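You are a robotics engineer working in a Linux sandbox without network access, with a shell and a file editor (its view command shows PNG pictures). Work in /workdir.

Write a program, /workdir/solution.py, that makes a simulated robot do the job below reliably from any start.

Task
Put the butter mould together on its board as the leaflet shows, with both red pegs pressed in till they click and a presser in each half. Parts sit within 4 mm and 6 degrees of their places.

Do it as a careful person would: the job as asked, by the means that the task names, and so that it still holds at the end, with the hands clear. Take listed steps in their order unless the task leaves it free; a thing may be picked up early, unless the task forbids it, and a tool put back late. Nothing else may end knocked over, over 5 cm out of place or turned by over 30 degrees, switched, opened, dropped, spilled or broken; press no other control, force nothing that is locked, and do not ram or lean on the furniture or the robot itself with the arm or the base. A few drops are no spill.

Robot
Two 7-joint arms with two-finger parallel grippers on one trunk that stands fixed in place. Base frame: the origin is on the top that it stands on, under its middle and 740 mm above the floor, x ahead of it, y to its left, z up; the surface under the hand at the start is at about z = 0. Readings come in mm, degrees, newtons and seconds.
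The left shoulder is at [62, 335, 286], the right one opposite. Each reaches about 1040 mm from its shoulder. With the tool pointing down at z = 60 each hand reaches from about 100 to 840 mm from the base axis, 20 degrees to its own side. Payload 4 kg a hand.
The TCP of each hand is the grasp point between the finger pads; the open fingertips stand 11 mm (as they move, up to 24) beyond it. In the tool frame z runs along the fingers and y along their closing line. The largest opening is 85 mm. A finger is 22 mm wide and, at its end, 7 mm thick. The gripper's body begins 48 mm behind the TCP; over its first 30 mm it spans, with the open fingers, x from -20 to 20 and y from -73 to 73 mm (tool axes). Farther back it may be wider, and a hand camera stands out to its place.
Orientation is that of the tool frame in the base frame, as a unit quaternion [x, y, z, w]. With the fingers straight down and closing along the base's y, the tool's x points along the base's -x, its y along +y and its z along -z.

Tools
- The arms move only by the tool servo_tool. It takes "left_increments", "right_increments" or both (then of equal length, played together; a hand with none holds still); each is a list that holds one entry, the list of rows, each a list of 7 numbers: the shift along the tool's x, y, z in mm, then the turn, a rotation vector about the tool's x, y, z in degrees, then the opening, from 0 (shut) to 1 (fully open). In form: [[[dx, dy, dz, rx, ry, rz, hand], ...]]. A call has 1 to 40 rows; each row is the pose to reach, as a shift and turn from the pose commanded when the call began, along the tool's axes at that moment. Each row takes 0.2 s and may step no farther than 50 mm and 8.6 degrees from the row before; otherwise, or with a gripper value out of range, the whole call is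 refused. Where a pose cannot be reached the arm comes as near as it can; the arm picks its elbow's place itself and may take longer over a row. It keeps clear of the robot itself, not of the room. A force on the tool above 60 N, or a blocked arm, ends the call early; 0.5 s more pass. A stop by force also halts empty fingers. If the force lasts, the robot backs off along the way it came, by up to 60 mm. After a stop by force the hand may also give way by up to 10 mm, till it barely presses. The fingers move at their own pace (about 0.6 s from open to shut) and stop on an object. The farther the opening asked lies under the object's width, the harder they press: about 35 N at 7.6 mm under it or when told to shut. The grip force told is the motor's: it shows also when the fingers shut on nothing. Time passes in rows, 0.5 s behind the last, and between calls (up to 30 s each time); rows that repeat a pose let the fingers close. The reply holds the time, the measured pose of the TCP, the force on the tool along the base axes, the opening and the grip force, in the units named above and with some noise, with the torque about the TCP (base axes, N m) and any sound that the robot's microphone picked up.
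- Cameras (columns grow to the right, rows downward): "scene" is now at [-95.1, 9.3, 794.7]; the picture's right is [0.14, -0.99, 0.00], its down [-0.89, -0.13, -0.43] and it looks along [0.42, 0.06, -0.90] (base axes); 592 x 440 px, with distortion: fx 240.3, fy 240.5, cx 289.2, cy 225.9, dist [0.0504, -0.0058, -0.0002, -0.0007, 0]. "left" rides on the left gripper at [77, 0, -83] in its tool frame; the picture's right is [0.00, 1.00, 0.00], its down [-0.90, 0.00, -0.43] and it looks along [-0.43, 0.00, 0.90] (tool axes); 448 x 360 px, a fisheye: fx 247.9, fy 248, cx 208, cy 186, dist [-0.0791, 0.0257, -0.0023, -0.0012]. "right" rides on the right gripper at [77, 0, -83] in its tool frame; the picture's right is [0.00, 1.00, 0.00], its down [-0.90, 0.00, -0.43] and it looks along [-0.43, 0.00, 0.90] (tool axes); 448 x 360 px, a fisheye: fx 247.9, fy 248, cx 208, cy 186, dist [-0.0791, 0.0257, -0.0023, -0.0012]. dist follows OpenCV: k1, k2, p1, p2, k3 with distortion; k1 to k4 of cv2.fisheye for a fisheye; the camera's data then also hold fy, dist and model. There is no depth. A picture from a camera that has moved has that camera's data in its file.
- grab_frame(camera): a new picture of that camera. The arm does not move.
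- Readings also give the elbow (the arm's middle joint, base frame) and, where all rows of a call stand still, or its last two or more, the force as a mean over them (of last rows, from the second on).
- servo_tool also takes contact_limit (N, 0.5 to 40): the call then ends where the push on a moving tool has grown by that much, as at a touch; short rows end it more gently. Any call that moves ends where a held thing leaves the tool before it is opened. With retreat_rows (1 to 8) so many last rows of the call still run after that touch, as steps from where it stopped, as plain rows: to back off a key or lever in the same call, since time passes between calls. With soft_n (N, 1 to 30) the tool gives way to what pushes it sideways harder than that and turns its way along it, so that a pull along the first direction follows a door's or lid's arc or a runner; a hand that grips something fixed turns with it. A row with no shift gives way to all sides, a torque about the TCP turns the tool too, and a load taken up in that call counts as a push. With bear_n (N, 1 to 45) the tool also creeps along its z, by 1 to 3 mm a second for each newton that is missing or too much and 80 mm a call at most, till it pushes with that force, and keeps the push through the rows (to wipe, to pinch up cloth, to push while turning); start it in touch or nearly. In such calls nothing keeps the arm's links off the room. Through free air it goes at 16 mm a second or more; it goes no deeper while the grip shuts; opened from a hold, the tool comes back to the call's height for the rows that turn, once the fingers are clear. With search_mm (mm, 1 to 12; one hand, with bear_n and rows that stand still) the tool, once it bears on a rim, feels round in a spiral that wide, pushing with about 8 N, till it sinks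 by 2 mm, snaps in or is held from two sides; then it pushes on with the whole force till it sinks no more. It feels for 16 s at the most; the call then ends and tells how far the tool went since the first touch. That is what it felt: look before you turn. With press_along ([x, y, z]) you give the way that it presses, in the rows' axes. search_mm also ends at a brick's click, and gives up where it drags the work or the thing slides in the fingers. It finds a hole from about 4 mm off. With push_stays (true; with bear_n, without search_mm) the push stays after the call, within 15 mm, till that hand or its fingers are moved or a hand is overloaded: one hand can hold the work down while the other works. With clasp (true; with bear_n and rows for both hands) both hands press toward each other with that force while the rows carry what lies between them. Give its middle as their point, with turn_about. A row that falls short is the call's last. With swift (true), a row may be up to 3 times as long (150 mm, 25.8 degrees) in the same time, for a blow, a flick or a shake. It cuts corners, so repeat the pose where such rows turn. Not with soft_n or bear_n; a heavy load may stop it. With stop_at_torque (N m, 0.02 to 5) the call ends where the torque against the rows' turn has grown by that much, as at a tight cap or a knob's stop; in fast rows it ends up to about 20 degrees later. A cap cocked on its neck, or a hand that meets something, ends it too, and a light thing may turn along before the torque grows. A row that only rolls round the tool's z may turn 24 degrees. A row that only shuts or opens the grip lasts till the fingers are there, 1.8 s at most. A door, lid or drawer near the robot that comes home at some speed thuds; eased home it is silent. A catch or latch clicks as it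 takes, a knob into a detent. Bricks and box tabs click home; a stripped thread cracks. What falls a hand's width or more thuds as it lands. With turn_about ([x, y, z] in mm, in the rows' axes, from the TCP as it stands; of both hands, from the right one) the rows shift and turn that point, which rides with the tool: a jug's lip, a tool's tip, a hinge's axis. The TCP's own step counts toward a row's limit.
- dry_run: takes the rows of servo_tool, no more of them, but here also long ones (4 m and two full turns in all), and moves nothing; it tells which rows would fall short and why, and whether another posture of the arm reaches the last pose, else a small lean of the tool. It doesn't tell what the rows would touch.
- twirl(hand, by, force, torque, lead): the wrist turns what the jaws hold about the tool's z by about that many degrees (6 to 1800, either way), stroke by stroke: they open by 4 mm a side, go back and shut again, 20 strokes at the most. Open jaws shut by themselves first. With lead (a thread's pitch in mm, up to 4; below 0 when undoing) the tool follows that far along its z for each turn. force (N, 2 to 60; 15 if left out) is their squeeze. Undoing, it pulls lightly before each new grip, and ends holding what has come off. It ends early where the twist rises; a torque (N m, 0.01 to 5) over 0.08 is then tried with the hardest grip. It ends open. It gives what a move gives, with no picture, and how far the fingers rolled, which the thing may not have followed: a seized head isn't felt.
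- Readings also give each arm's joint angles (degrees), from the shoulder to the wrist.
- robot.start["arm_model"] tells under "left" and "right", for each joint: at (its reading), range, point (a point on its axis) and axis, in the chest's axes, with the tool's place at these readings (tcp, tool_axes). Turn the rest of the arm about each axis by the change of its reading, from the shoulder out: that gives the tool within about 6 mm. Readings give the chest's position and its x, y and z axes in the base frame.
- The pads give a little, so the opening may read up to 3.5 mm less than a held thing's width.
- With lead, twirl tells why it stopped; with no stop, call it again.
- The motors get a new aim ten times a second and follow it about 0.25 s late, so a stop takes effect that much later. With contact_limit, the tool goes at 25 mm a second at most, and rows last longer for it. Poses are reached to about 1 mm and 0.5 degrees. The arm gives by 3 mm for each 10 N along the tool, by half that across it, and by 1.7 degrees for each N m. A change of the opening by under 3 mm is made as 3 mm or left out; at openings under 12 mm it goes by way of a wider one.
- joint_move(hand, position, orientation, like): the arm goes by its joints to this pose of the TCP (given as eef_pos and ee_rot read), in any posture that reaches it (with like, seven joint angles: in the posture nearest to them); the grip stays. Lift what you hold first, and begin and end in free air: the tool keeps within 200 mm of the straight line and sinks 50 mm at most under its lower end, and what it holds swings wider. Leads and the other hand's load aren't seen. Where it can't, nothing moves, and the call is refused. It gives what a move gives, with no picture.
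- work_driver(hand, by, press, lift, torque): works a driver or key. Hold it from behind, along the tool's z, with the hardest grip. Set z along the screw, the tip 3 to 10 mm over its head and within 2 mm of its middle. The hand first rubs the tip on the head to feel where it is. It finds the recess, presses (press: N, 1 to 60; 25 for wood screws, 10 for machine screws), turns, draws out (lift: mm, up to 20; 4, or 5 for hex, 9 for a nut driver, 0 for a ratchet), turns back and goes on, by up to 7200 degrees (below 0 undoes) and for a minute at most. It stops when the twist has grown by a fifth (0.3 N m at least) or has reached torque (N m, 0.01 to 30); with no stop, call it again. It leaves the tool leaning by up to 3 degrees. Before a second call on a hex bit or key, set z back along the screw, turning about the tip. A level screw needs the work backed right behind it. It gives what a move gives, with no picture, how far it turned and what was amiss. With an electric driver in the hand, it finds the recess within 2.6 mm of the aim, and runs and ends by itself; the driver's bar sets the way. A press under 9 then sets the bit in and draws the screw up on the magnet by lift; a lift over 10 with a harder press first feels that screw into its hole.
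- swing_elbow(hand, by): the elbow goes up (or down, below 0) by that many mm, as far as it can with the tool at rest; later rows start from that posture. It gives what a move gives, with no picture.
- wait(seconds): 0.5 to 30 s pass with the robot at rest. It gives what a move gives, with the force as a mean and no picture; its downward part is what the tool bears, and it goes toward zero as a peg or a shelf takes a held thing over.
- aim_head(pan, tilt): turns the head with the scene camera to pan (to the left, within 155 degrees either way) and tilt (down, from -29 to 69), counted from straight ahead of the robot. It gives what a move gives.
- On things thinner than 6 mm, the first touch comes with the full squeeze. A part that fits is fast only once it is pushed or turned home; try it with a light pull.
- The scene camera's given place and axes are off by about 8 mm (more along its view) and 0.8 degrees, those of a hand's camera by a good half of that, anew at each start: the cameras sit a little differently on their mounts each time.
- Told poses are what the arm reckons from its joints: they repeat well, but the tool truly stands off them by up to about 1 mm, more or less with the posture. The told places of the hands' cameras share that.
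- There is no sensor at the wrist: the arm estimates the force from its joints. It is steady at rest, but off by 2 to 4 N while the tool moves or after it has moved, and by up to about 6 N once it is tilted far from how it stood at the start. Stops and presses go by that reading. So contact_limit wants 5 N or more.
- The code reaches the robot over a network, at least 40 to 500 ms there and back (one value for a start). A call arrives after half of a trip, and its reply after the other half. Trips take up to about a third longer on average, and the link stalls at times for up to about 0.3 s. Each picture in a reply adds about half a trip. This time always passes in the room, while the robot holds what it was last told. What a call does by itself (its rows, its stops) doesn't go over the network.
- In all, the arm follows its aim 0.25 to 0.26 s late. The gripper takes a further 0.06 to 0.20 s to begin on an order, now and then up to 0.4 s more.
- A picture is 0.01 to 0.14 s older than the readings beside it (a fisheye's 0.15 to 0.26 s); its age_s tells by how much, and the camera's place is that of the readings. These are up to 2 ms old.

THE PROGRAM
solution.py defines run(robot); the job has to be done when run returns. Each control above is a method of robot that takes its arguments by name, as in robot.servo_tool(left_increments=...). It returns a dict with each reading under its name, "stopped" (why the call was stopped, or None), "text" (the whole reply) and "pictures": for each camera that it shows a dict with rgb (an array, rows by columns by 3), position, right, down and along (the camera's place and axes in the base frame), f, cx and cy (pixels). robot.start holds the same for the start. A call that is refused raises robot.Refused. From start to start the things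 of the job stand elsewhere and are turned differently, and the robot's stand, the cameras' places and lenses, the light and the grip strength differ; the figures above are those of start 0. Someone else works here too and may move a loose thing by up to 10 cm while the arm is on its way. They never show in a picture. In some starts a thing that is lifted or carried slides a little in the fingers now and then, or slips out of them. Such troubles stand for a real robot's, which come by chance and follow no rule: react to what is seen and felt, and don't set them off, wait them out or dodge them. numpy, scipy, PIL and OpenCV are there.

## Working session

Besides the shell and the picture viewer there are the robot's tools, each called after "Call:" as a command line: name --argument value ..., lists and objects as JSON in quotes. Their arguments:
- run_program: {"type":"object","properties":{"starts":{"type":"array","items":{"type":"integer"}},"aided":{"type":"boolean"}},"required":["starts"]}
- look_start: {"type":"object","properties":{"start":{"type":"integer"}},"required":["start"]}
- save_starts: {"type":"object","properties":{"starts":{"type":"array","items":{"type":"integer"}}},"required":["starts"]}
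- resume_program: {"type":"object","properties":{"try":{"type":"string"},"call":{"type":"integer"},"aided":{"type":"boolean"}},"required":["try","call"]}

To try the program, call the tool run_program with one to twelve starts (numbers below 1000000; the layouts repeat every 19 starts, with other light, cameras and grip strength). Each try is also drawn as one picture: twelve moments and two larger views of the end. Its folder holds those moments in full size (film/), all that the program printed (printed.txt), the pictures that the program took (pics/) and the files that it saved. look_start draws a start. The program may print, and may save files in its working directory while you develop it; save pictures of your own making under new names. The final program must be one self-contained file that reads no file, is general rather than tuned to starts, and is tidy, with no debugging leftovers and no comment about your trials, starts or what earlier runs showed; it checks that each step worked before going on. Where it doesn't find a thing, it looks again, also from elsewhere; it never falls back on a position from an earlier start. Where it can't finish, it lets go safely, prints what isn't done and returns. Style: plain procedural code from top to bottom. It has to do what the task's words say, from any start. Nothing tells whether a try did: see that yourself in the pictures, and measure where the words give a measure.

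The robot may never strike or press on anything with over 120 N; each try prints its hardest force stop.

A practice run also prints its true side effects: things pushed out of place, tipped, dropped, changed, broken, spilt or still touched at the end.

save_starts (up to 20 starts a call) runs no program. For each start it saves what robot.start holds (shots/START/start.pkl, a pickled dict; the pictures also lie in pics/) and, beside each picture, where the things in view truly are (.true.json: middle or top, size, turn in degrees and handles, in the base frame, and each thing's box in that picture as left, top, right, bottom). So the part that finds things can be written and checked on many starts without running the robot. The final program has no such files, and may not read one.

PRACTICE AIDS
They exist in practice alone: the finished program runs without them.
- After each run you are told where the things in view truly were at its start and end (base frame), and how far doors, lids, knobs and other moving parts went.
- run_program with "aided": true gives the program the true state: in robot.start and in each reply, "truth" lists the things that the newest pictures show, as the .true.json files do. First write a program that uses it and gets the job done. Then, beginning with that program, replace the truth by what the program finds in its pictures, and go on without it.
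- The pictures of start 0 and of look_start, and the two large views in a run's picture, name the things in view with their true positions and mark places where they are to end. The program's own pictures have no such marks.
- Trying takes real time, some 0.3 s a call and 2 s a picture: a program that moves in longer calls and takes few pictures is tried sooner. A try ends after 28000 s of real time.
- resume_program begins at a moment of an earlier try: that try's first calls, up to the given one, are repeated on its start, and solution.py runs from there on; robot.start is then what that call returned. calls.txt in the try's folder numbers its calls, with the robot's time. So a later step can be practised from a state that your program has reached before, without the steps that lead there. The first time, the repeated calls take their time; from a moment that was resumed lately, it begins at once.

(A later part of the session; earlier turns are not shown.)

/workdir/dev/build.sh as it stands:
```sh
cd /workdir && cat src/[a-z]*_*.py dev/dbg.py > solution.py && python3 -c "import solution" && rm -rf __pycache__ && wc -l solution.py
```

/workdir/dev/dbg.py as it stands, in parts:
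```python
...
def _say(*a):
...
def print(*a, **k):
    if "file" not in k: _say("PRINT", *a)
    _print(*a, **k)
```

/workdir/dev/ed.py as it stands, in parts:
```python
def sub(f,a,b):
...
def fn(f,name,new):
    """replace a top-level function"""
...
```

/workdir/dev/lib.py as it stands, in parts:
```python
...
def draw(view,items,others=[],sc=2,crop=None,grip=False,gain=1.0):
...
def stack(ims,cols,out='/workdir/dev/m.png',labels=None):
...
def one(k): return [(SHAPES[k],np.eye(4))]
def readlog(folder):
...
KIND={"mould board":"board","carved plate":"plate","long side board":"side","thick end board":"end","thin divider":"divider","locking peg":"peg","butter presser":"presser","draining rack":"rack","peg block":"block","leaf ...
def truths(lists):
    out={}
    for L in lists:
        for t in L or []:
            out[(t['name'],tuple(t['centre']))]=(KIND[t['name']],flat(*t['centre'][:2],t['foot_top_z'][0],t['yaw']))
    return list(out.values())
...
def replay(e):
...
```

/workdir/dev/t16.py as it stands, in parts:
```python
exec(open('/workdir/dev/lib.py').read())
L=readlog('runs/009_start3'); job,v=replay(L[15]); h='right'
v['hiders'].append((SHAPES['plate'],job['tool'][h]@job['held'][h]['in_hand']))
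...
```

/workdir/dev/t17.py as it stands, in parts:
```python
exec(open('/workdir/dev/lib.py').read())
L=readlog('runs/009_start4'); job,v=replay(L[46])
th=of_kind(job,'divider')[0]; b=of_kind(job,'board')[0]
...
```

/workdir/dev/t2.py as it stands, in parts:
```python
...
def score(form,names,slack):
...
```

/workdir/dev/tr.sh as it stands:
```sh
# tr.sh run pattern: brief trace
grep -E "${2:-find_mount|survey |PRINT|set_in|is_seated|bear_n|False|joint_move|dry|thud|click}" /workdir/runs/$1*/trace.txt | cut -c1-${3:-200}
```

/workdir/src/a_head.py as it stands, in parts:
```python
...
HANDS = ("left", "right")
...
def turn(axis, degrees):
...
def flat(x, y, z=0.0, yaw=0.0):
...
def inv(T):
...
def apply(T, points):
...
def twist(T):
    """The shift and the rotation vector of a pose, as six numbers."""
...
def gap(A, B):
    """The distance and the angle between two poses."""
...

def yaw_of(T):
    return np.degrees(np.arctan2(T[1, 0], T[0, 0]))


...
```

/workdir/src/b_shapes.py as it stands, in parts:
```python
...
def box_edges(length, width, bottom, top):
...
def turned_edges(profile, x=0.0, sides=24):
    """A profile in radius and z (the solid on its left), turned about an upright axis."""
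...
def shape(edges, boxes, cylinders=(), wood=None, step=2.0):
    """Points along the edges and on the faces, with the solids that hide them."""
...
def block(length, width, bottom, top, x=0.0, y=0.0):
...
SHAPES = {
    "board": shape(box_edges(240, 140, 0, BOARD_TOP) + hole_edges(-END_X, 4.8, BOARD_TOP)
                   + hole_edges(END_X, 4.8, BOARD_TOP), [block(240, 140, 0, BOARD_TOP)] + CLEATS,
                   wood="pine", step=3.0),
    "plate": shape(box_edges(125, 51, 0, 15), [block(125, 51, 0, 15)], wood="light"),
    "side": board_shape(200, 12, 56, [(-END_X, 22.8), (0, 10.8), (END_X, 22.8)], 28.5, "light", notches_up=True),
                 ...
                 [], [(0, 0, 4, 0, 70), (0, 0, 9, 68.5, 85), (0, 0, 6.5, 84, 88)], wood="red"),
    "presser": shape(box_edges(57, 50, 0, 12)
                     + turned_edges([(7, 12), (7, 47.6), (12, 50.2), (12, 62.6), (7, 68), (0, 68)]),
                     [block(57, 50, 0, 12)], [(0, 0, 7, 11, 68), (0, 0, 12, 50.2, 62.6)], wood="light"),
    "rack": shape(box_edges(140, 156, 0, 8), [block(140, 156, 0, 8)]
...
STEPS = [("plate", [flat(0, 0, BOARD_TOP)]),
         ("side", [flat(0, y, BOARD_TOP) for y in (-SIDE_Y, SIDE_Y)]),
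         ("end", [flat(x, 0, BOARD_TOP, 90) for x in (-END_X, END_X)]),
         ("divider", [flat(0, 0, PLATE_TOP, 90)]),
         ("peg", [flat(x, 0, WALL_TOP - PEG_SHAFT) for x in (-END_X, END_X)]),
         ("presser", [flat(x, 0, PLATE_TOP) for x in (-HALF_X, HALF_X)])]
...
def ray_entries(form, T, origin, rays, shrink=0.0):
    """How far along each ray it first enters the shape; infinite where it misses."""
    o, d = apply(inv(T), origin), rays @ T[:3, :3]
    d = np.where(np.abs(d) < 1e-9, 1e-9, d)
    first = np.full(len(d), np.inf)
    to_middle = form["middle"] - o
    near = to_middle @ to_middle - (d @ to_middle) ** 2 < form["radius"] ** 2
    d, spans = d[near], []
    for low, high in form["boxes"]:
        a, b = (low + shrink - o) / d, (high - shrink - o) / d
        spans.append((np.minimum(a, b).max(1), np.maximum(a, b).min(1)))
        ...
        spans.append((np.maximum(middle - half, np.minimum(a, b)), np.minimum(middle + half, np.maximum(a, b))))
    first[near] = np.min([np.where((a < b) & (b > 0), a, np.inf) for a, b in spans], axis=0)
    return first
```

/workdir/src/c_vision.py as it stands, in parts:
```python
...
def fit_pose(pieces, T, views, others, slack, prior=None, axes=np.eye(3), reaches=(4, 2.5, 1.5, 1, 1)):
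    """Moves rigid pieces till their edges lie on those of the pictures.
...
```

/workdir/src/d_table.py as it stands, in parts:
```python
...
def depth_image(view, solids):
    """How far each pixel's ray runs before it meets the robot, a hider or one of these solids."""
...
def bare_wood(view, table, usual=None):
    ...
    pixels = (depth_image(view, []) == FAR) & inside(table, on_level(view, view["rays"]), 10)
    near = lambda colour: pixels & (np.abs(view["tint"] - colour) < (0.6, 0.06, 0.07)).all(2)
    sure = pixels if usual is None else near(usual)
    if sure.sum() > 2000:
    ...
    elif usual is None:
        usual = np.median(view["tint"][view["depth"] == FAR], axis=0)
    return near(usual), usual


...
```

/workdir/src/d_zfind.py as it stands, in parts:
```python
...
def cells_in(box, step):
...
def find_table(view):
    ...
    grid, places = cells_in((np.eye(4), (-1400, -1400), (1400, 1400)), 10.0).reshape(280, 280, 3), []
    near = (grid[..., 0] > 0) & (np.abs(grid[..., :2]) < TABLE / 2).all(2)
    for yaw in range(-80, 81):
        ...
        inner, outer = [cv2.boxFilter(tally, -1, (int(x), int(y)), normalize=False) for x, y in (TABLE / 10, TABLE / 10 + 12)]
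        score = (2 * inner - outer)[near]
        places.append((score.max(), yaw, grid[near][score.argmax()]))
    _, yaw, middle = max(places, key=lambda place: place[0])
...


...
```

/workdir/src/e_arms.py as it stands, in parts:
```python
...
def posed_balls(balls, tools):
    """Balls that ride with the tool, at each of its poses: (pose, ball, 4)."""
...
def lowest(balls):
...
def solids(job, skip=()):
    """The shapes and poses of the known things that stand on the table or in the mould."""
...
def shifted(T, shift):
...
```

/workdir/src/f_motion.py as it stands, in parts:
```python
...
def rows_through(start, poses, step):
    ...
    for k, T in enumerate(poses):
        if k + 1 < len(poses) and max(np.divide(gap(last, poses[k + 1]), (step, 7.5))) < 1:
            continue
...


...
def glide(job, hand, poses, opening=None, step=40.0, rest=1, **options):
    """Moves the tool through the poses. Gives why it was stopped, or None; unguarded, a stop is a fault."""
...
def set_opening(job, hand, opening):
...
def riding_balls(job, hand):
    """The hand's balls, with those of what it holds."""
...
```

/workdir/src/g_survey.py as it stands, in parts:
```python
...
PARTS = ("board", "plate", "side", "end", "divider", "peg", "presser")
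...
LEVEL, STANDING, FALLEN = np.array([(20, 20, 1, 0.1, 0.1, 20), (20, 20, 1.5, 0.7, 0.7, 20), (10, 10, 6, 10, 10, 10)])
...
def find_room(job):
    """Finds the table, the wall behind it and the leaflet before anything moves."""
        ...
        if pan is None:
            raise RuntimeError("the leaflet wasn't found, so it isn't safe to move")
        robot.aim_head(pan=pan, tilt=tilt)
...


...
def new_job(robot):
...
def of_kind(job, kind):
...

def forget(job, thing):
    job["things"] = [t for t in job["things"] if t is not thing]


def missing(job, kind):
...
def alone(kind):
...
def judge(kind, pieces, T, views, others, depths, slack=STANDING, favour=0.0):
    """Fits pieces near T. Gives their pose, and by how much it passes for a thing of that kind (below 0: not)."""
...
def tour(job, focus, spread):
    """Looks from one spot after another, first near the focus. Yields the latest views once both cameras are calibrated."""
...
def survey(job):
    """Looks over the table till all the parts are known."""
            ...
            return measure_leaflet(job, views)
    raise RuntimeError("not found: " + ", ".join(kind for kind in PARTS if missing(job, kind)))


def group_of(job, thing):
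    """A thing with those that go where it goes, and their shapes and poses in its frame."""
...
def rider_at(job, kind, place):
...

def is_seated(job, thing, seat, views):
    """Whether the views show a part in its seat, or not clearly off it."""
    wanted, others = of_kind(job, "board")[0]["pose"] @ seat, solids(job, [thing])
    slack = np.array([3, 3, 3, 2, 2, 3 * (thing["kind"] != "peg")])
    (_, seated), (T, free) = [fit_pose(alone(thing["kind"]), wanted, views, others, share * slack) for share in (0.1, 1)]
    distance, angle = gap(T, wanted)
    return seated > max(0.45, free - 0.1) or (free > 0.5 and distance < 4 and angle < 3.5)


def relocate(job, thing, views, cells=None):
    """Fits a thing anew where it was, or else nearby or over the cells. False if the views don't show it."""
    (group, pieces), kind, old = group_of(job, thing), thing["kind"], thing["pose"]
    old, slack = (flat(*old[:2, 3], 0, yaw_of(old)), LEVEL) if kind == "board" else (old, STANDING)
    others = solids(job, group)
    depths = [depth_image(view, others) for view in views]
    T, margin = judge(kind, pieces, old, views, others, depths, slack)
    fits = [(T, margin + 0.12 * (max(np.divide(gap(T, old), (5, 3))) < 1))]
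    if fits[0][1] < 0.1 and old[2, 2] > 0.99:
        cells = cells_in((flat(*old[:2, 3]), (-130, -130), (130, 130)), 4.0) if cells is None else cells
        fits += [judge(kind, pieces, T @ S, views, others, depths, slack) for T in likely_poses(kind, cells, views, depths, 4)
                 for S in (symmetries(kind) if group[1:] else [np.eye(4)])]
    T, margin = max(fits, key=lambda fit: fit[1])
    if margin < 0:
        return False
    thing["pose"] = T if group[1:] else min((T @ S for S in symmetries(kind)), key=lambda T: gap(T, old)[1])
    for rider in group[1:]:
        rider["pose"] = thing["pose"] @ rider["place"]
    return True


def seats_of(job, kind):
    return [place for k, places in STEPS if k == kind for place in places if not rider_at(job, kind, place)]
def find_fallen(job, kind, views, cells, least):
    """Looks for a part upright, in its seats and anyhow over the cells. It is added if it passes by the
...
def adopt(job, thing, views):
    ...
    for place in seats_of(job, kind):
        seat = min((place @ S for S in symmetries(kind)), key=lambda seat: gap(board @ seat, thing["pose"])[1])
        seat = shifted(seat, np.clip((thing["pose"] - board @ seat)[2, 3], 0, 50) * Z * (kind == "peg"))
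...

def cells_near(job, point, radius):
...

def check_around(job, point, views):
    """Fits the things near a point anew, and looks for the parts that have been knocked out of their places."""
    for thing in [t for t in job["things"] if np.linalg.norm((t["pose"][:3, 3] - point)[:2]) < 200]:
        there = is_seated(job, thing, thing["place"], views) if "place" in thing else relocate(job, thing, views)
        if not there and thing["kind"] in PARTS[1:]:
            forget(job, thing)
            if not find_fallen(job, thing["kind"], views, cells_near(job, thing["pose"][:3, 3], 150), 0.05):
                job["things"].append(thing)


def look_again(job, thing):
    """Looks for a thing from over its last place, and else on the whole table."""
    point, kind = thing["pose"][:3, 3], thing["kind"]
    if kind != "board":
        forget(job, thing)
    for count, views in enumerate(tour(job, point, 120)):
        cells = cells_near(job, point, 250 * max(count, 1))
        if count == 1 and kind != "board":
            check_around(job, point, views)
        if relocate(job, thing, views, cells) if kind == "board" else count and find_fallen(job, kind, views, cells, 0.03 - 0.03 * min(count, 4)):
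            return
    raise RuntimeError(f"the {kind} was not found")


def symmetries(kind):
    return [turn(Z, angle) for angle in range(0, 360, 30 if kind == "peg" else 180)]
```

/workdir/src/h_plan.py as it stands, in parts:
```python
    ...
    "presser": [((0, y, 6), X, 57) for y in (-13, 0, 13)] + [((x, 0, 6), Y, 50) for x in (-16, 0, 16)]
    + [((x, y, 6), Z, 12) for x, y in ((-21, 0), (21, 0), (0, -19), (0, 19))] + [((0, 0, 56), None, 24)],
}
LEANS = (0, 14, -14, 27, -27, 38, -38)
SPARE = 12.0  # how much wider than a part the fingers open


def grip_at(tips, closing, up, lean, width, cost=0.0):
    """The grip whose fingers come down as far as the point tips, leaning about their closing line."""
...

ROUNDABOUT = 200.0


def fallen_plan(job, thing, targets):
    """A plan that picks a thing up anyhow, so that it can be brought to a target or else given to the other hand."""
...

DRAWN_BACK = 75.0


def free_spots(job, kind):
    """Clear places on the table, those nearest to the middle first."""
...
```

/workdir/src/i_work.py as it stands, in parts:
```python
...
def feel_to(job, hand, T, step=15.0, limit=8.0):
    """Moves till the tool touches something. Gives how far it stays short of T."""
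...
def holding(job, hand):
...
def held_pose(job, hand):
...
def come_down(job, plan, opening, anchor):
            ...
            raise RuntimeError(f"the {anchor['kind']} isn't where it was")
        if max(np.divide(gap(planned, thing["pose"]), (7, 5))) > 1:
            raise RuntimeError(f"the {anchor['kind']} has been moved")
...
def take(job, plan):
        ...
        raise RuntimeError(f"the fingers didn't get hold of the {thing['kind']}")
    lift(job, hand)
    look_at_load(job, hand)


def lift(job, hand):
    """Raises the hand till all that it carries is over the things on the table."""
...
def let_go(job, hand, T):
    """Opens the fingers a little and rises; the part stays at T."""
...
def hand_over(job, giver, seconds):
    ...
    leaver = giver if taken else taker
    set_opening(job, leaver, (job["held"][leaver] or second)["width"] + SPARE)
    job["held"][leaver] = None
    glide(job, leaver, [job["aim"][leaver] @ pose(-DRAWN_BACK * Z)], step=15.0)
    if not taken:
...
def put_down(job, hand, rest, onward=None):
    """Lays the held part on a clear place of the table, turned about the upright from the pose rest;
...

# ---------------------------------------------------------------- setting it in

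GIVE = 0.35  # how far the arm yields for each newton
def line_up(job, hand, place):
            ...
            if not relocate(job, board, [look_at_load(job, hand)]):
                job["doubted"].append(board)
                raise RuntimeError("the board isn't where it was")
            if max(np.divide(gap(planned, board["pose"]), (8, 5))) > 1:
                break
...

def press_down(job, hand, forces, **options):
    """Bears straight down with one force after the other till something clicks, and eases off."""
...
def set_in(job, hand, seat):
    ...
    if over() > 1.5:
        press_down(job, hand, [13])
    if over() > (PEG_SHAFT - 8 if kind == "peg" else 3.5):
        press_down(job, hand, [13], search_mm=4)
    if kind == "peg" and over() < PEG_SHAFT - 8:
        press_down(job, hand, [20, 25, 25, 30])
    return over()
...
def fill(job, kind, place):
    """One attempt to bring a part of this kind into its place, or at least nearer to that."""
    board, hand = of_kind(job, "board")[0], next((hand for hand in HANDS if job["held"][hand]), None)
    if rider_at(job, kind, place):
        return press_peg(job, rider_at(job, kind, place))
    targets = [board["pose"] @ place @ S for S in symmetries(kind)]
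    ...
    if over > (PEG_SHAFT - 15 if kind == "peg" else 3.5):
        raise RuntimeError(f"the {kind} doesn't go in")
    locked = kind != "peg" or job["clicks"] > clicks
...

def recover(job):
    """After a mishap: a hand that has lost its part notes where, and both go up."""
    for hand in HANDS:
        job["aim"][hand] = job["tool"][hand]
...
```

```bash
cd /workdir && grep -h "relocate presser" runs/01[0-7]*/trace.txt | cut -c1-100 | tail -14; grep -h "is_seated presser" runs/01[0-7]*/trace.txt | cut -c1-120;  grep -h "is_seated peg" runs/01[0-7]*/trace.txt | cut -c1-120; sh dev/tr.sh 015_start2 "presser|look_at_load|pic" 140 | tail -24; cat dev/show.py dev/z.py
```

```text
[292] relocate presser True [ 214.  -418.5    0.2   99.6    1. ] q[0.89] (0.1s)
[316] relocate presser True [ 415.2 -229.3    1.6  -11.4    0.3] q[0.86] (0.1s)
[319] relocate presser True [ 415.3 -229.     1.2  -11.7    0.6] q[0.86] (0.1s)
[307] relocate presser True [ 481.3 -550.9    1.6  166.1    0.2] q[0.84] (0.1s)
[310] relocate presser True [ 480.8 -551.2    1.9  166.5    0.5] q[0.86] (0.1s)
[339] relocate presser True [ 362.6 -270.3    1.4  125.2    0.2] q[0.82] (0.1s)
[342] relocate presser True [ 362.5 -270.1    1.4  125.9    0.4] q[0.87] (0.1s)
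[242] relocate presser True [ 362.  -269.9    1.5  126.9    0.3] q[0.83] (0.4s)
[316] relocate presser True [ 362.6 -269.5    1.3  126.3    0.3] q[0.88] (0.5s)
[373] relocate presser True [ 362.8 -269.7    1.4  125.9    0.2] q[0.84] (0.5s)
[429] relocate presser True [ 481.2 -550.7    1.8  166.1    0.1] q[0.86] (0.1s)
[432] relocate presser True [ 480.5 -551.     2.   166.3    0.8] q[0.86] (0.1s)
[455] relocate presser True [ 362.6 -270.2    1.9  125.4    0.4] q[0.83] (0.1s)
[458] relocate presser True [ 362.4 -269.9    2.   126.5    0.9] q[0.83] (0.1s)
[280] is_seated presser True q[0.8, 0.8] [-1.   0.4  2.6  0.2 -0.5 -0.9] (0.1s)
[310] is_seated presser True q[0.74, 0.81] [-0.7 -0.2  2.8  0.2  0.1 -0.7] (0.1s)
[452] is_seated presser True q[0.68, 0.83] [ 0.  -0.4  2.8 -0.  -0.5 -0.8] (0.0s)
[476] is_seated presser True q[0.61, 0.82] [-0.1 -0.3  2.6 -0.2 -0.1 -0.4] (0.1s)
[220] is_seated peg True q[0.54, 0.86] [ 1.7  0.6  1.3 -0.1 -0.   0. ] (0.0s)
[257] is_seated peg True q[0.88, 0.87] [-0.2  0.4  1.8 -0.5  0.1 -0. ] (0.0s)
[343] is_seated peg True q[0.73, 0.86] [ 1.2 -0.1  1.5 -0.2 -0.1  0. ] (0.0s)
[424] is_seated peg True q[0.83, 0.83] [-0.4 -0.4  1.5 -0.1 -0.5 -0. ] (0.0s)
[269] look_at_load w24.1 [ -0.2   0.2 -71.    0.   -0.   -0.6] q[0.86, 0.87, 0.84] (1.0s)
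[272] pic 71 left outer/look_at_load/look
[272] look_at_load w24.1 [ -0.3  -0.1 -71.   -0.4  -0.    0.4] q[0.75, 0.74, 0.75] (1.2s)
[274] pic 72 left outer/look_at_load/look
[274] look_at_load w24.1 [ -0.3   0.  -70.9  -0.2  -0.   -0.4] q[0.84, 0.85, 0.87] (1.0s)
[276] pic 73 left outer/look_at_load/look
[276] look_at_load w24.1 [ -0.2   0.3 -70.8   0.1  -0.    0.2] q[0.88, 0.87, 0.85] (1.0s)
[280] pic 74 left run/fill/look
[280] is_seated presser True q[0.8, 0.8] [-1.   0.4  2.6  0.2 -0.5 -0.9] (0.1s)
[280] direct_plan presser right tilt 0 cost 3 w24.0 at [ 0.   0.  70.8] (0.0s)
[283] pic 75 right take/come_down/look
[283] relocate presser True [ 304.2 -513.6    1.6   26.5    0.2] q[0.85] (0.1s)
[286] pic 76 right take/come_down/look
[286] relocate presser True [ 304.4 -513.     1.3   26.2    0.6] q[0.71, 0.71, 0.53, 0.42, 0.42] (0.5s)
[291] pic 77 right outer/look_at_load/look
[291] look_at_load w24.1 [ -0.3   0.9 -71.    0.   -0.   -0.6] q[0.81, 0.82, 0.82] (1.0s)
[300] pic 78 right outer/look_at_load/look
[300] look_at_load w24.1 [ -0.3   1.3 -71.1   0.5  -0.   -0.2] q[0.67, 0.67, 0.67] (1.4s)
[302] pic 79 right outer/look_at_load/look
[302] look_at_load w24.1 [ -0.5   0.6 -71.2  -0.1  -0.    0.4] q[0.7, 0.72, 0.71] (1.1s)
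[304] pic 80 right outer/look_at_load/look
[304] look_at_load w24.1 [ -0.5   0.7 -71.3  -0.   -0.   -0. ] q[0.74, 0.73, 0.72] (1.2s)
[310] pic 81 right run/fill/look
[310] is_seated presser True q[0.74, 0.81] [-0.7 -0.2  2.8  0.2  0.1 -0.7] (0.1s)
exec(open('/workdir/dev/lib.py').read())
# show.py run mode cols scale pics...   mode: r raw, o overlay, g overlay+gripper
L=readlog(glob.glob(f'/workdir/runs/{sys.argv[1]}*')[0]); mode=sys.argv[2]; ims=[]; sc=float(sys.argv[4])
for i in sys.argv[5:]:
    job,v=replay(L[int(i)])
    ims.append(draw(v,[] if mode=='r' else items_of(job),sc=sc,grip=mode=='g',gain=1.15))
stack(ims,int(sys.argv[3]),labels=sys.argv[5:])
exec(open('/workdir/dev/lib.py').read())
# z.py run scale x0 y0 x1 y1 pics... : raw and overlay crops
L=readlog(glob.glob(f'/workdir/runs/{sys.argv[1]}*')[0]); sc=float(sys.argv[2]); x0,y0,x1,y1=[int(float(a)*sc) for a in sys.argv[3:7]]; ims=[]; lab=[]
for i in sys.argv[7:]:
    job,v=replay(L[int(i)])
    for it in ([],items_of(job)):
        ims.append(draw(v,it,sc=sc,gain=1.15)[y0:y1,x0:x1]); lab.append(i)
stack(ims,max(2,int(1700//(x1-x0))//2*2),labels=lab)
```

```bash
cd /workdir && cat > dev/t23.py <<'EOF'
exec(open('/workdir/dev/lib.py').read())
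L=readlog('/workdir/runs/015_start2'); ims=[]
for i in (67,68,75,76,74,81):
    job,v=replay(L[i])
    tr=[t for t in L[i]['truth'] if KIND[t['name']]=='presser']
    c=job['tool'][L[i]['camera']][:3,3]
    t=min(tr,key=lambda t:np.linalg.norm(c-t['centre'])); print(i,t)
    T=flat(*t['centre'][:2],t['foot_top_z'][0],t['yaw'])
    oth=[s for s in solids(job) if s[0] is not SHAPES['presser']]
    T2,q=fit_pose(one('presser'),T,[v],oth,np.array([3,3,.01,.1,.1,3]))
    ims.append(draw(v,[(one('presser'),T2)],oth,sc=4,crop=520,gain=1.15))
stack(ims,3)
EOF
python3 dev/t23.py
```

```text
67 {'name': 'butter presser', 'centre': [338.0, -246.0, 34.0], 'size': [57.0, 50.0, 68.0], 'yaw': -162.0, 'tilt': 0, 'foot_top_z': [0.0, 68.0]}
68 {'name': 'butter presser', 'centre': [338.0, -246.0, 34.0], 'size': [57.0, 50.0, 68.0], 'yaw': -162.0, 'tilt': 0, 'foot_top_z': [0.0, 68.0]}
75 {'name': 'butter presser', 'centre': [305.0, -514.0, 34.0], 'size': [57.0, 50.0, 68.0], 'yaw': 26.0, 'tilt': 0, 'foot_top_z': [0.0, 68.0]}
76 {'name': 'butter presser', 'centre': [305.0, -514.0, 34.0], 'size': [57.0, 50.0, 68.0], 'yaw': 26.0, 'tilt': 0, 'foot_top_z': [0.0, 68.0]}
74 {'name': 'butter presser', 'centre': [181.0, 61.0, 69.0], 'size': [57.0, 50.0, 68.0], 'yaw': -83.0, 'tilt': 0, 'foot_top_z': [35.0, 103.0]}
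81 {'name': 'butter presser', 'centre': [173.0, 131.0, 69.0], 'size': [57.0, 50.0, 68.0], 'yaw': 97.0, 'tilt': 0, 'foot_top_z': [35.0, 103.0]}
```

View /workdir/dev/m.png

```text
read_image /workdir/dev/m.png failed: ret.returncode=1, ret.stderr=b'convert: the picture is 5382x2884 pixels; each side may be at most 4096\n'
```

```bash
cd /workdir && sed -i 's/ims.append(draw(v,\[(one(.presser.),T2)\],oth,sc=4,crop=520,gain=1.15))/im=draw(v,[(one("presser"),T2)],oth,sc=4,gain=1.15); u=(project(v,apply(T2,(0,0,40)))*4).astype(int); ims.append(cv2.copyMakeBorder(im,260,260,260,260,0)[u[1]:u[1]+520,u[0]:u[0]+520])/' dev/t23.py && python3 dev/t23.py >/dev/null
```

```text
(no output)
```

View /workdir/dev/m.png

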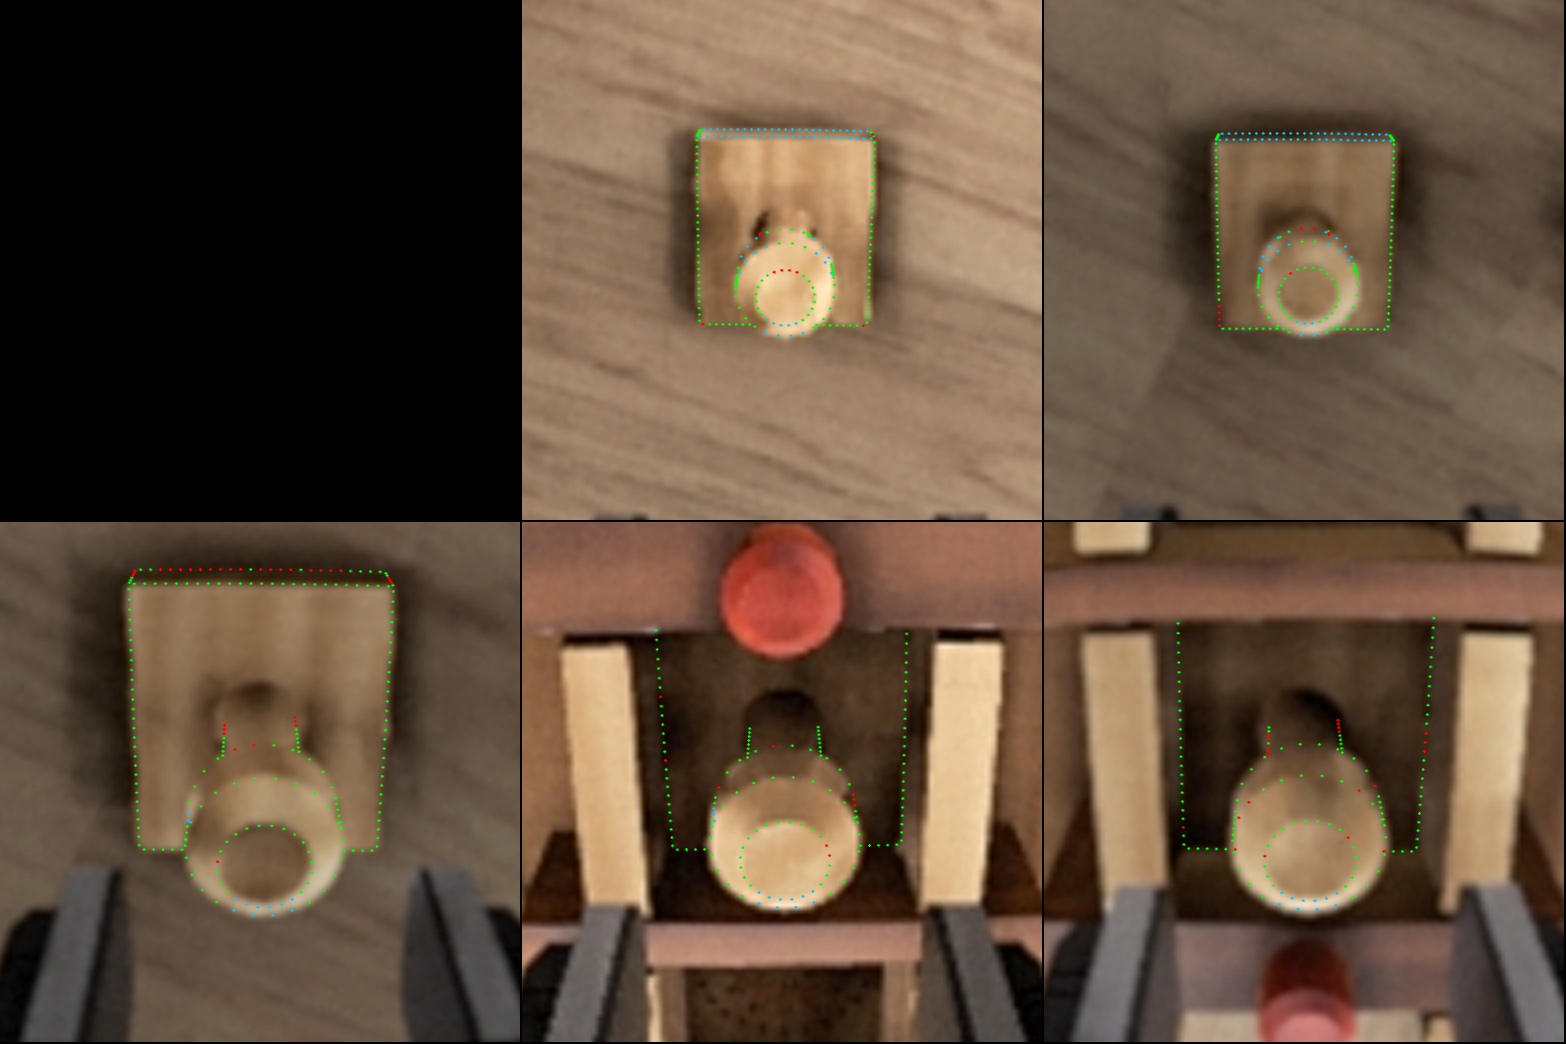

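```bash
cd /workdir && cat > dev/t24.py <<'EOF'
exec(open('/workdir/dev/lib.py').read())
cases=[]
for run in ('015_start2','011_start2','011_start7','010_start3','010_start6','009_start3','009_start4'):
    for i,e in enumerate(readlog('/workdir/runs/'+run)):
        if not e.get('truth') or 'state' not in e or e['camera']=='scene': continue
        try: job,v=replay(e)
        except Exception as ex: continue
        if job['held'][e['camera']]: continue
        c=job['tool'][e['camera']][:3,3]
        for t in e['truth']:
            if KIND[t['name']]=='presser' and np.linalg.norm((c-t['centre'])[:2])<40 and c[2]-t['centre'][2]<130 and t['tilt']==0:
                cases.append((run,i,v,flat(*t['centre'][:2],t['foot_top_z'][0],t['yaw']),[s for s in solids(job) if s[0] is not SHAPES['presser']]))
print(len(cases))
def mk(r=12,lo=50.2,hi=62.6,top=7,base=12,L=57,W=50,neck=7):
    return shape(box_edges(L, W, 0, base)+turned_edges([(neck, base), (neck, 47.6), (r, lo), (r, hi), (top, 68), (0, 68)]),[block(L, W, 0, base)], [(0, 0, neck, 11, 68), (0, 0, r, lo, hi)], wood="light")
for cfg in [{},dict(r=12.3),dict(r=12.3,hi=64),dict(hi=64),dict(hi=64,top=8),dict(r=12.3,hi=64,top=8),dict(r=12.3,hi=64,base=13),dict(r=12.3,hi=64,base=14),dict(hi=65,top=9),dict(r=12.3,hi=63.5,lo=52,top=7.5)]:
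    form=mk(**cfg); out=[]
    for run,i,v,T,oth in cases:
        T2,q=fit_pose([(form,np.eye(4))],T,[v],oth,np.array([3,3,3,2,2,3])); out.append(np.r_[twist(inv(T)@T2)[2],q,T[2,3]>1])
    out=np.array(out); print(cfg,[ (out[out[:,2]==k,:2].mean(0),out[out[:,2]==k,0].std().round(2)) for k in (0,1)])
EOF
python3 dev/t24.py 2>&1 | tail -12
```

```text
4
{} [(array([1.38, 0.77]), np.float64(0.18)), (array([2.14, 0.79]), np.float64(0.23))]
{'r': 12.3} [(array([1.21, 0.77]), np.float64(0.16)), (array([1.16, 0.78]), np.float64(0.35))]
{'r': 12.3, 'hi': 64} [(array([0.94, 0.76]), np.float64(0.42)), (array([0.35, 0.78]), np.float64(0.49))]
{'hi': 64} [(array([0.89, 0.78]), np.float64(0.28)), (array([1.03, 0.79]), np.float64(0.33))]
{'hi': 64, 'top': 8} [(array([1.05, 0.73]), np.float64(0.22)), (array([1.19, 0.71]), np.float64(0.33))]
{'r': 12.3, 'hi': 64, 'top': 8} [(array([1.39, 0.71]), np.float64(0.12)), (array([0.58, 0.72]), np.float64(0.61))]
{'r': 12.3, 'hi': 64, 'base': 13} [(array([0.38, 0.8 ]), np.float64(0.18)), (array([0.05, 0.78]), np.float64(0.42))]
{'r': 12.3, 'hi': 64, 'base': 14} [(array([0.02, 0.8 ]), np.float64(0.17)), (array([-0.18,  0.79]), np.float64(0.23))]
{'hi': 65, 'top': 9} [(array([1.21, 0.7 ]), np.float64(0.21)), (array([0.91, 0.7 ]), np.float64(0.53))]
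{'r': 12.3, 'hi': 63.5, 'lo': 52, 'top': 7.5} [(array([0.74, 0.74]), np.float64(0.24)), (array([0.81, 0.79]), np.float64(0.45))]
```

```bash
cd /workdir && cat > dev/t24.py <<'EOF'
exec(open('/workdir/dev/lib.py').read())
def mk(r=12,lo=50.2,hi=62.6,top=7,base=12,L=57,W=50,neck=7):
    return shape(box_edges(L, W, 0, base)+turned_edges([(neck, base), (neck, lo-2.6), (r, lo), (r, hi), (top, 68), (0, 68)]),[block(L, W, 0, base)], [(0, 0, neck, 11, 68), (0, 0, r, lo, hi)], wood="light")
cfgs=[{},dict(r=12.3,hi=64),dict(r=12.3,hi=64,base=13),dict(r=12.3,hi=64,base=14),dict(r=12.3,hi=64,base=15),dict(r=12,hi=64,base=14),dict(r=12,hi=64,base=14,lo=52),dict(r=12,hi=64,base=14,lo=54),dict(r=12,hi=64,base=14,top=6.5)]
forms=[mk(**c) for c in cfgs]; out=[]
for run in ('015_start2','015_start5','016_start0','016_start3','016_start8'):
    for i,e in enumerate(readlog('/workdir/runs/'+run)):
        if not e.get('truth') or 'state' not in e or e['camera'] not in e['state'].get('wood',{}): continue
        c=e['state']['tool'][e['camera']][:3,3]
        ts=[t for t in e['truth'] if KIND[t['name']]=='presser' and np.linalg.norm(c-t['centre'])<300 and t['tilt']==0]
        if not ts: continue
        job,v=replay(e)
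        for t in ts:
            T=flat(*t['centre'][:2],t['foot_top_z'][0],t['yaw']); oth=[s for s in solids(job) if s[0] is not SHAPES['presser']]
            row=[]
            for form in forms:
                T2,q=fit_pose([(form,np.eye(4))],T,[v],oth,np.array([3,3,3,2,2,3])); row.append((twist(inv(T)@T2)[2],q))
            if row[0][1]>0.6: out.append(row)
out=np.array(out); print(len(out))
for c,o in zip(cfgs,out.transpose(1,0,2)): print(c,o.mean(0).round(3),o[:,0].std().round(2))
EOF
python3 dev/t24.py 2>&1 | tail -12
```

```text
179
{} [0.54 0.83] 0.75
{'r': 12.3, 'hi': 64} [0.38 0.83] 0.68
{'r': 12.3, 'hi': 64, 'base': 13} [0.13 0.83] 0.69
{'r': 12.3, 'hi': 64, 'base': 14} [-0.16  0.82] 0.7
{'r': 12.3, 'hi': 64, 'base': 15} [-0.47  0.82] 0.75
{'r': 12, 'hi': 64, 'base': 14} [-0.09  0.82] 0.72
{'r': 12, 'hi': 64, 'base': 14, 'lo': 52} [-0.2   0.82] 0.77
{'r': 12, 'hi': 64, 'base': 14, 'lo': 54} [-0.15  0.81] 0.74
{'r': 12, 'hi': 64, 'base': 14, 'top': 6.5} [-0.08  0.82] 0.74
```

```bash
cd /workdir && cat > /tmp/e1.py <<'EOF'
exec(open('/workdir/dev/ed.py').read())
sub('src/b_shapes.py','''shape(box_edges(57, 50, 0, 12)
                     + turned_edges([(7, 12), (7, 47.6), (12, 50.2), (12, 62.6), (7, 68), (0, 68)]),
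                     [block(57, 50, 0, 12)], [(0, 0, 7, 11, 68), (0, 0, 12, 50.2, 62.6)], wood="light"),''',
'''shape(box_edges(57, 50, 0, 13)
                     + turned_edges([(7, 13), (7, 47.6), (12.3, 50.2), (12.3, 64), (7, 68), (0, 68)]),
                     [block(57, 50, 0, 13)], [(0, 0, 7, 12, 68), (0, 0, 12.3, 50.2, 64)], wood="light"),''')
sub('src/h_plan.py','[((x, y, 6), Z, 12) for x, y','[((x, y, 6.5), Z, 13) for x, y')
fn('src/g_survey.py','is_seated','''
def is_seated(job, thing, seat, views):
    """Whether the views show a part in its seat, or not clearly off it."""
    kind, wanted, others = thing["kind"], board_of(job)["pose"] @ seat, solids(job, [thing])
    slack, points = np.array([3, 3, 3, 2, 2, 3 * (kind != "peg")]), SHAPES[kind]["points"]
    (_, seated), (T, free) = [fit_pose(alone(kind), wanted, views, others, share * slack) for share in (0.1, 1)]
    return seated > max(0.45, free - 0.05) or (free > 0.5 and np.abs(apply(inv(wanted) @ T, points) - points).max() < 4)
''')
fn('src/g_survey.py','relocate','''
def relocate(job, thing, views, cells=None):
    """Fits a thing anew where it was, or else nearby or over the cells. False if the views don't show it."""
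    (group, pieces), kind, old = group_of(job, thing), thing["kind"], thing["pose"]
    old, slack = (flat(*old[:2, 3], 0, yaw_of(old)), LEVEL) if kind == "board" else (old, STANDING)
    others = solids(job, group)
    depths = [depth_image(view, others) for view in views]
    T, margin = judge(kind, pieces, old, views, others, depths, slack)
    fits = [(T, margin + 0.12 * near(T, old, 5, 3))]
    if fits[0][1] < 0.1 and old[2, 2] > 0.99:
        groups = [pieces, pieces[:1]] if pieces[1:] and cells is not None else [pieces]
        cells = cells_in((flat(*old[:2, 3]), (-130, -130), (130, 130)), 4.0) if cells is None else cells
        fits += [judge(kind, some, turned_like(kind, T, old), views, others, depths, slack)
                 for T in likely_poses(kind, cells, views, depths, 4) for some in groups]
    T, margin = max(fits, key=lambda fit: fit[1])
    if margin < 0:
        return False
    thing["pose"] = T
    for rider in group[1:]:
        rider["pose"] = T @ rider["place"]
    return True
''')
sub('src/a_head.py','''def yaw_of(T):''','''def near(A, B, distance, angle):
    return max(np.divide(gap(A, B), (distance, angle))) < 1


def yaw_of(T):''')
sub('src/d_table.py','''    near = lambda colour: pixels & (np.abs(view["tint"] - colour) < (0.6, 0.06, 0.07)).all(2)
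    sure = pixels if usual is None else near(usual)''','''    like = lambda colour: pixels & (np.abs(view["tint"] - colour) < (0.6, 0.06, 0.07)).all(2)
    sure = pixels if usual is None else like(usual)''')
sub('src/d_table.py','return near(usual), usual','return like(usual), usual')
sub('src/d_zfind.py','''    near = (grid[..., 0] > 0)''','''    ahead = (grid[..., 0] > 0)''')
sub('src/d_zfind.py','''(2 * inner - outer)[near]
        places.append((score.max(), yaw, grid[near][score.argmax()]))''','''(2 * inner - outer)[ahead]
        places.append((score.max(), yaw, grid[ahead][score.argmax()]))''')
sub('src/b_shapes.py','''    near = to_middle @ to_middle - (d @ to_middle) ** 2 < form["radius"] ** 2
    d, spans = d[near], []''','''    close = to_middle @ to_middle - (d @ to_middle) ** 2 < form["radius"] ** 2
    d, spans = d[close], []''')
sub('src/b_shapes.py','first[near]','first[close]')
sub('src/f_motion.py','max(np.divide(gap(last, poses[k + 1]), (step, 7.5))) < 1','near(last, poses[k + 1], step, 7.5)')
sub('src/i_work.py','if max(np.divide(gap(planned, thing["pose"]), (7, 5))) > 1:','if not near(planned, thing["pose"], 7, 5):')
sub('src/i_work.py','if max(np.divide(gap(planned, board["pose"]), (8, 5))) > 1:','if not near(planned, board["pose"], 8, 5):')
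sub('src/h_plan.py','''

def symmetries(kind):
    return [turn(Z, angle) for angle in range(0, 360, 30 if kind == "peg" else 180)]

''','\n')
sub('src/g_survey.py','''def forget(job, thing):''','''def board_of(job):
    return of_kind(job, "board")[0]


def symmetries(kind):
    return [turn(Z, angle) for angle in range(0, 360, 30 if kind == "peg" else 180)]


def turned_like(kind, T, model):
    """Of the poses that look the same as T, the one that is turned least from the model."""
    return min((T @ S for S in symmetries(kind)), key=lambda T: gap(T, model)[1])


def forget(job, thing):''')
sub('src/g_survey.py','''seat = min((place @ S for S in symmetries(kind)), key=lambda seat: gap(board @ seat, thing["pose"])[1])''','''seat = turned_like(kind, place, inv(board) @ thing["pose"])''')
fn('src/g_survey.py','check_around','''
def check_around(job, point, views):
    """Fits the things near a point anew, and looks for the parts that have been knocked out of their places."""
    pegged = any(peg.get("locked") for peg in of_kind(job, "peg"))
    for thing in [t for t in job["things"] if np.linalg.norm((t["pose"][:3, 3] - point)[:2]) < 200]:
        if pegged and thing.get("locked") and thing["kind"] not in ("divider", "presser"):
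            continue
        there = is_seated(job, thing, thing["place"], views) if "place" in thing else relocate(job, thing, views)
        if not there and thing["kind"] in PARTS[1:]:
            forget(job, thing)
            if not find_fallen(job, thing["kind"], views, cells_near(job, thing["pose"][:3, 3], 150), 0.05):
                job["things"].append(thing)
''')
fn('src/g_survey.py','look_again','''
def look_again(job, thing):
    """Looks for a thing from over its last place, and else on the whole table. What is round it is checked too."""
    point, kind = thing["pose"][:3, 3], thing["kind"]
    if kind != "board":
        forget(job, thing)
    stations = tour(job, point, 120)
    next(stations)
    for count, views in enumerate(stations):
        cells = cells_near(job, point, 250 * (count + 1))
        if kind == "board":
            if relocate(job, thing, views, cells):
                return check_around(job, thing["pose"][:3, 3], views)
            continue
        if count == 0:
            check_around(job, point, views)
        if not missing(job, kind) or find_fallen(job, kind, views, cells, -0.03 * min(count, 3)):
            return
    raise LookupError(f"the {kind} wasn't found")
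''')
sub('src/g_survey.py','raise RuntimeError("the leaflet wasn\'t found','raise LookupError("the leaflet wasn\'t found')
sub('src/g_survey.py','raise RuntimeError("not found: "','raise LookupError("not found: "')
import glob
for f in glob.glob('/workdir/src/*.py'):
    s=open(f).read()
    s=s.replace('of_kind(job, "board")[0]','board_of(job)').replace('def board_of(job):\n    return board_of(job)','def board_of(job):\n    return of_kind(job, "board")[0]')
    open(f,'w').write(s)
sub('src/h_plan.py','''

ROUNDABOUT = 200.0
''','')
sub('src/h_plan.py','''

DRAWN_BACK = 75.0
''','')
sub('src/h_plan.py','''SPARE = 12.0  # how much wider than a part the fingers open
''','''SPARE = 12.0  # how much wider than a part the fingers open
DRAWN_BACK = 75.0  # how far a hand stays back before it takes a part from the other
ROUNDABOUT = 200.0  # the cost of a grip that has to be changed once more
''')
fn('src/i_work.py','press_down','''
def press_down(job, hand, forces, aside=np.zeros(3), **options):
    """Bears straight down with one force after the other till something clicks, and eases off."""
    clicks = job["clicks"]
    for force in forces:
        if job["clicks"] == clicks:
            down = (job["aim"][hand][:3, :3].T @ -Z).tolist()
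            glide(job, hand, [shifted(job["aim"][hand], aside)], step=1.0, rest=9, bear_n=force, press_along=down, **options)
            job["aim"][hand] = shifted(job["tool"][hand], -GIVE * job["force"][hand][2] * Z)
    glide(job, hand, [shifted(job["tool"][hand], -0.5 * Z)], step=5.0)
''')
sub('src/i_work.py','''        press_down(job, hand, [13])
    if over() > (PEG''','''        press_down(job, hand, [13])
    for slide in (2.5, -5.0):
        if kind == "side" and over() > 1.6:  # one end stands on a cleat
            press_down(job, hand, [10], slide * target[:3, 0])
    if over() > (PEG''')
sub('src/i_work.py','''        lift(job, hand)
    raise RuntimeError(f"the {kind} can't be lined up''','''        lift(job, hand)
    job["doubted"].append(board)
    raise RuntimeError(f"the {kind} can't be lined up''')
sub('src/i_work.py','''        raise RuntimeError(f"the {kind} doesn't go in")''','''        job["doubted"].append(board)
        raise RuntimeError(f"the {kind} doesn't go in")''')
sub('src/i_work.py','''# ---------------------------------------------------------------- setting it in
''','''def lay_aside(job, hand):
    """Frees a hand: its part goes to a clear place, upright or as it is held, else gently down where it is."""
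    if not (put_down(job, hand, np.eye(4)) or put_down(job, hand, held_pose(job, hand))):
        height = lowest(posed_balls(riding_balls(job, hand), job["aim"][hand]))[0]
        feel_to(job, hand, shifted(job["aim"][hand], -(height + 10) * Z), step=5.0, limit=6.0)
        job["doubted"].append(let_go(job, hand, held_pose(job, hand)))


# ---------------------------------------------------------------- setting it in
''')
sub('src/i_work.py','''    if rider_at(job, kind, place):
        return press_peg''','''    if hand and (job["held"][hand]["kind"] != kind or rider_at(job, kind, place)):
        return lay_aside(job, hand)
    if rider_at(job, kind, place):
        return press_peg''')
s=open('/workdir/src/i_work.py').read(); i=s.index('\n\ndef recover(job)'); open('/workdir/src/i_work.py','w').write(s[:i])
open('/workdir/src/z_run.py','w').write('''

# ---------------------------------------------------------------- the whole job

ATTEMPTS = 14  # for one step


def open_steps(job):
    """The kinds and places that are still to be done, in the leaflet's order."""
    return [(kind, place) for kind, places in STEPS for place in places
            if not (rider_at(job, kind, place) or {}).get("locked")]


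def recover(job, unload=False):
    """After a mishap: a hand that has lost its part notes where, both go up and, with unload, lay their parts aside."""
    for hand in HANDS:
        job["aim"][hand] = job["tool"][hand]
        if job["held"][hand] and not holding(job, hand):
            job["doubted"].append(dict(kind=job["held"][hand]["kind"], pose=held_pose(job, hand)))
            job["held"][hand] = None
            if job["width"][hand] > 3:
                set_opening(job, hand, job["width"][hand] + SPARE)
        lift(job, hand)
        if job["held"][hand] and unload:
            lay_aside(job, hand)


def work_on(job):
    """Finds what isn't known, and attempts the next step. True once the whole mould has been looked over."""
    while job["doubted"]:
        look_again(job, job["doubted"][-1])
        job["doubted"].pop()
    if any(missing(job, kind) for kind in PARTS):
        survey(job)
    if not open_steps(job):
        look_again(job, board_of(job))
        return not open_steps(job)
    fill(job, *open_steps(job)[0])
    return False


def assemble(job):
    """Works on till the mould is whole, or till one step has failed too often."""
    fewest, attempts, mishap = len(open_steps(job)), 0, False
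    while attempts < ATTEMPTS:
        try:
            if mishap:
                recover(job, unload=attempts % 5 == 4)
            mishap = False
            if work_on(job):
                return
        except (RuntimeError, job["robot"].Refused) as trouble:
            print(f"Trouble: {trouble}.")
            mishap = True
        attempts = 0 if len(open_steps(job)) < fewest else attempts + 1
        fewest = min(fewest, len(open_steps(job)))
    raise TimeoutError("too many attempts have failed")


def run(robot):
    job = new_job(robot)
    try:
        find_room(job)
        assemble(job)
        return print("The mould is together.")
    except (LookupError, TimeoutError, robot.Refused) as reason:
        print(f"Giving up: {reason}.")
    for _ in range(3 * ("room" in job)):
        try:
            recover(job, unload=True)
            break
        except (RuntimeError, robot.Refused) as trouble:
            print(f"Trouble in letting go: {trouble}.")
    print("Not done:", ", ".join(kind for kind, _ in open_steps(job)) or "the last check")
''')
EOF
python3 /tmp/e1.py && grep -n "near\b" src/*.py | head -20 && sh dev/build.sh
```

```text
Traceback (most recent call last):
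  File "/tmp/e1.py", line 59, in <module>
    sub('src/h_plan.py','''
    ~~~^^^^^^^^^^^^^^^^^^^^
  File "<string>", line 2, in sub
AssertionError: ('/workdir/src/h_plan.py', '\n\ndef symmetries(kind):\n    return [turn(Z, angle) for angle in range(0, 360, 30 if kind == "peg" else 180)]\n\n', 0)
```

```bash
cd /workdir && head -8 src/h_plan.py; tail -5 src/g_survey.py; python3 - <<'EOF'
s=open('/tmp/e1.py').read()
i=s.index("sub('src/h_plan.py','''\n\ndef symmetries")
j=s.index("sub('src/g_survey.py','''def forget")
open('/tmp/e2.py','w').write("exec(open('/workdir/dev/ed.py').read())\nfn('src/g_survey.py' if 'def symmetries' in open('/workdir/src/g_survey.py').read() else 'src/h_plan.py','symmetries','')\n"+s[j:])
EOF
python3 /tmp/e2.py && grep -n "near\b" src/*.py | cut -c1-150 | head -20 && sh dev/build.sh; head -6 src/h_plan.py; tail -4 src/g_survey.py
```

```text
# ---------------------------------------------------------------- choosing the grip
# A grip is a dict with the tool's pose in the part's frame, the width between the fingers and a cost.

# To set a part in: its width, the lowest that the fingertips go, where along it they may be, and the
# directions in which they may close (0 is across the part).
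GRIPS = {"plate": (51.0, 2.5, (0,), (0, 180)), "side": (12.0, 26.0, (-18, 18), (0, 180)),
    raise RuntimeError(f"the {kind} was not found")


def symmetries(kind):
    return [turn(Z, angle) for angle in range(0, 360, 30 if kind == "peg" else 180)]
src/a_head.py:60:def near(A, B, distance, angle):
src/d_table.py:21:    """The pixels that show the table's own colour, and that colour; it is near the usual one if that is known."""
src/f_motion.py:23:        if k + 1 < len(poses) and near(last, poses[k + 1], step, 7.5):
src/f_motion.py:124:    """A clear path of joint angles, if need be by way of a posture near the shoulder. None without one."""
src/f_motion.py:137:    """Folds this arm away if it is near the joint path that the other arm is going to take."""
src/g_survey.py:113:    """Fits pieces near T. Gives their pose, and by how much it passes for a thing of that kind (below 0: not)."""
src/g_survey.py:166:    """Looks from one spot after another, first near the focus. Yields the latest views once both cameras are calibrated."""
src/g_survey.py:220:    fits = [(T, margin + 0.12 * near(T, old, 5, 3))]
src/g_survey.py:268:def cells_near(job, point, radius):
src/g_survey.py:274:    """Fits the things near a point anew, and looks for the parts that have been knocked out of their places."""
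src/g_survey.py:282:            if not find_fallen(job, thing["kind"], views, cells_near(job, thing["pose"][:3, 3], 150), 0.05):
src/g_survey.py:294:        cells = cells_near(job, point, 250 * (count + 1))
src/i_work.py:58:        if not near(planned, thing["pose"], 7, 5):
src/i_work.py:188:            if not near(planned, board["pose"], 8, 5):
1988 solution.py


# ---------------------------------------------------------------- choosing the grip
# A grip is a dict with the tool's pose in the part's frame, the width between the fingers and a cost.

# To set a part in: its width, the lowest that the fingertips go, where along it they may be, and the
            check_around(job, point, views)
        if not missing(job, kind) or find_fallen(job, kind, views, cells, -0.03 * min(count, 3)):
            return
    raise LookupError(f"the {kind} wasn't found")
```

```bash
cd /workdir && cat > /tmp/e3.py <<'EOF'
exec(open('/workdir/dev/ed.py').read())
sub('src/i_work.py','''    set_opening(job, leaver, (job["held"][leaver] or second)["width"] + SPARE)
    job["held"][leaver] = None
''','''    width, job["held"][leaver] = (job["held"][leaver] or second)["width"], None
    set_opening(job, leaver, width + SPARE)
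''')
sub('dev/dbg.py','''    if "file" not in k: _say("PRINT", *a)
''','''    if "file" not in k: _say("PRINT", *a)
    if "file" not in k and str(a[0]).startswith("Giving"): _say(traceback.format_exc())
''')
EOF
python3 /tmp/e3.py; sh dev/build.sh
```

```text
1989 solution.py
```

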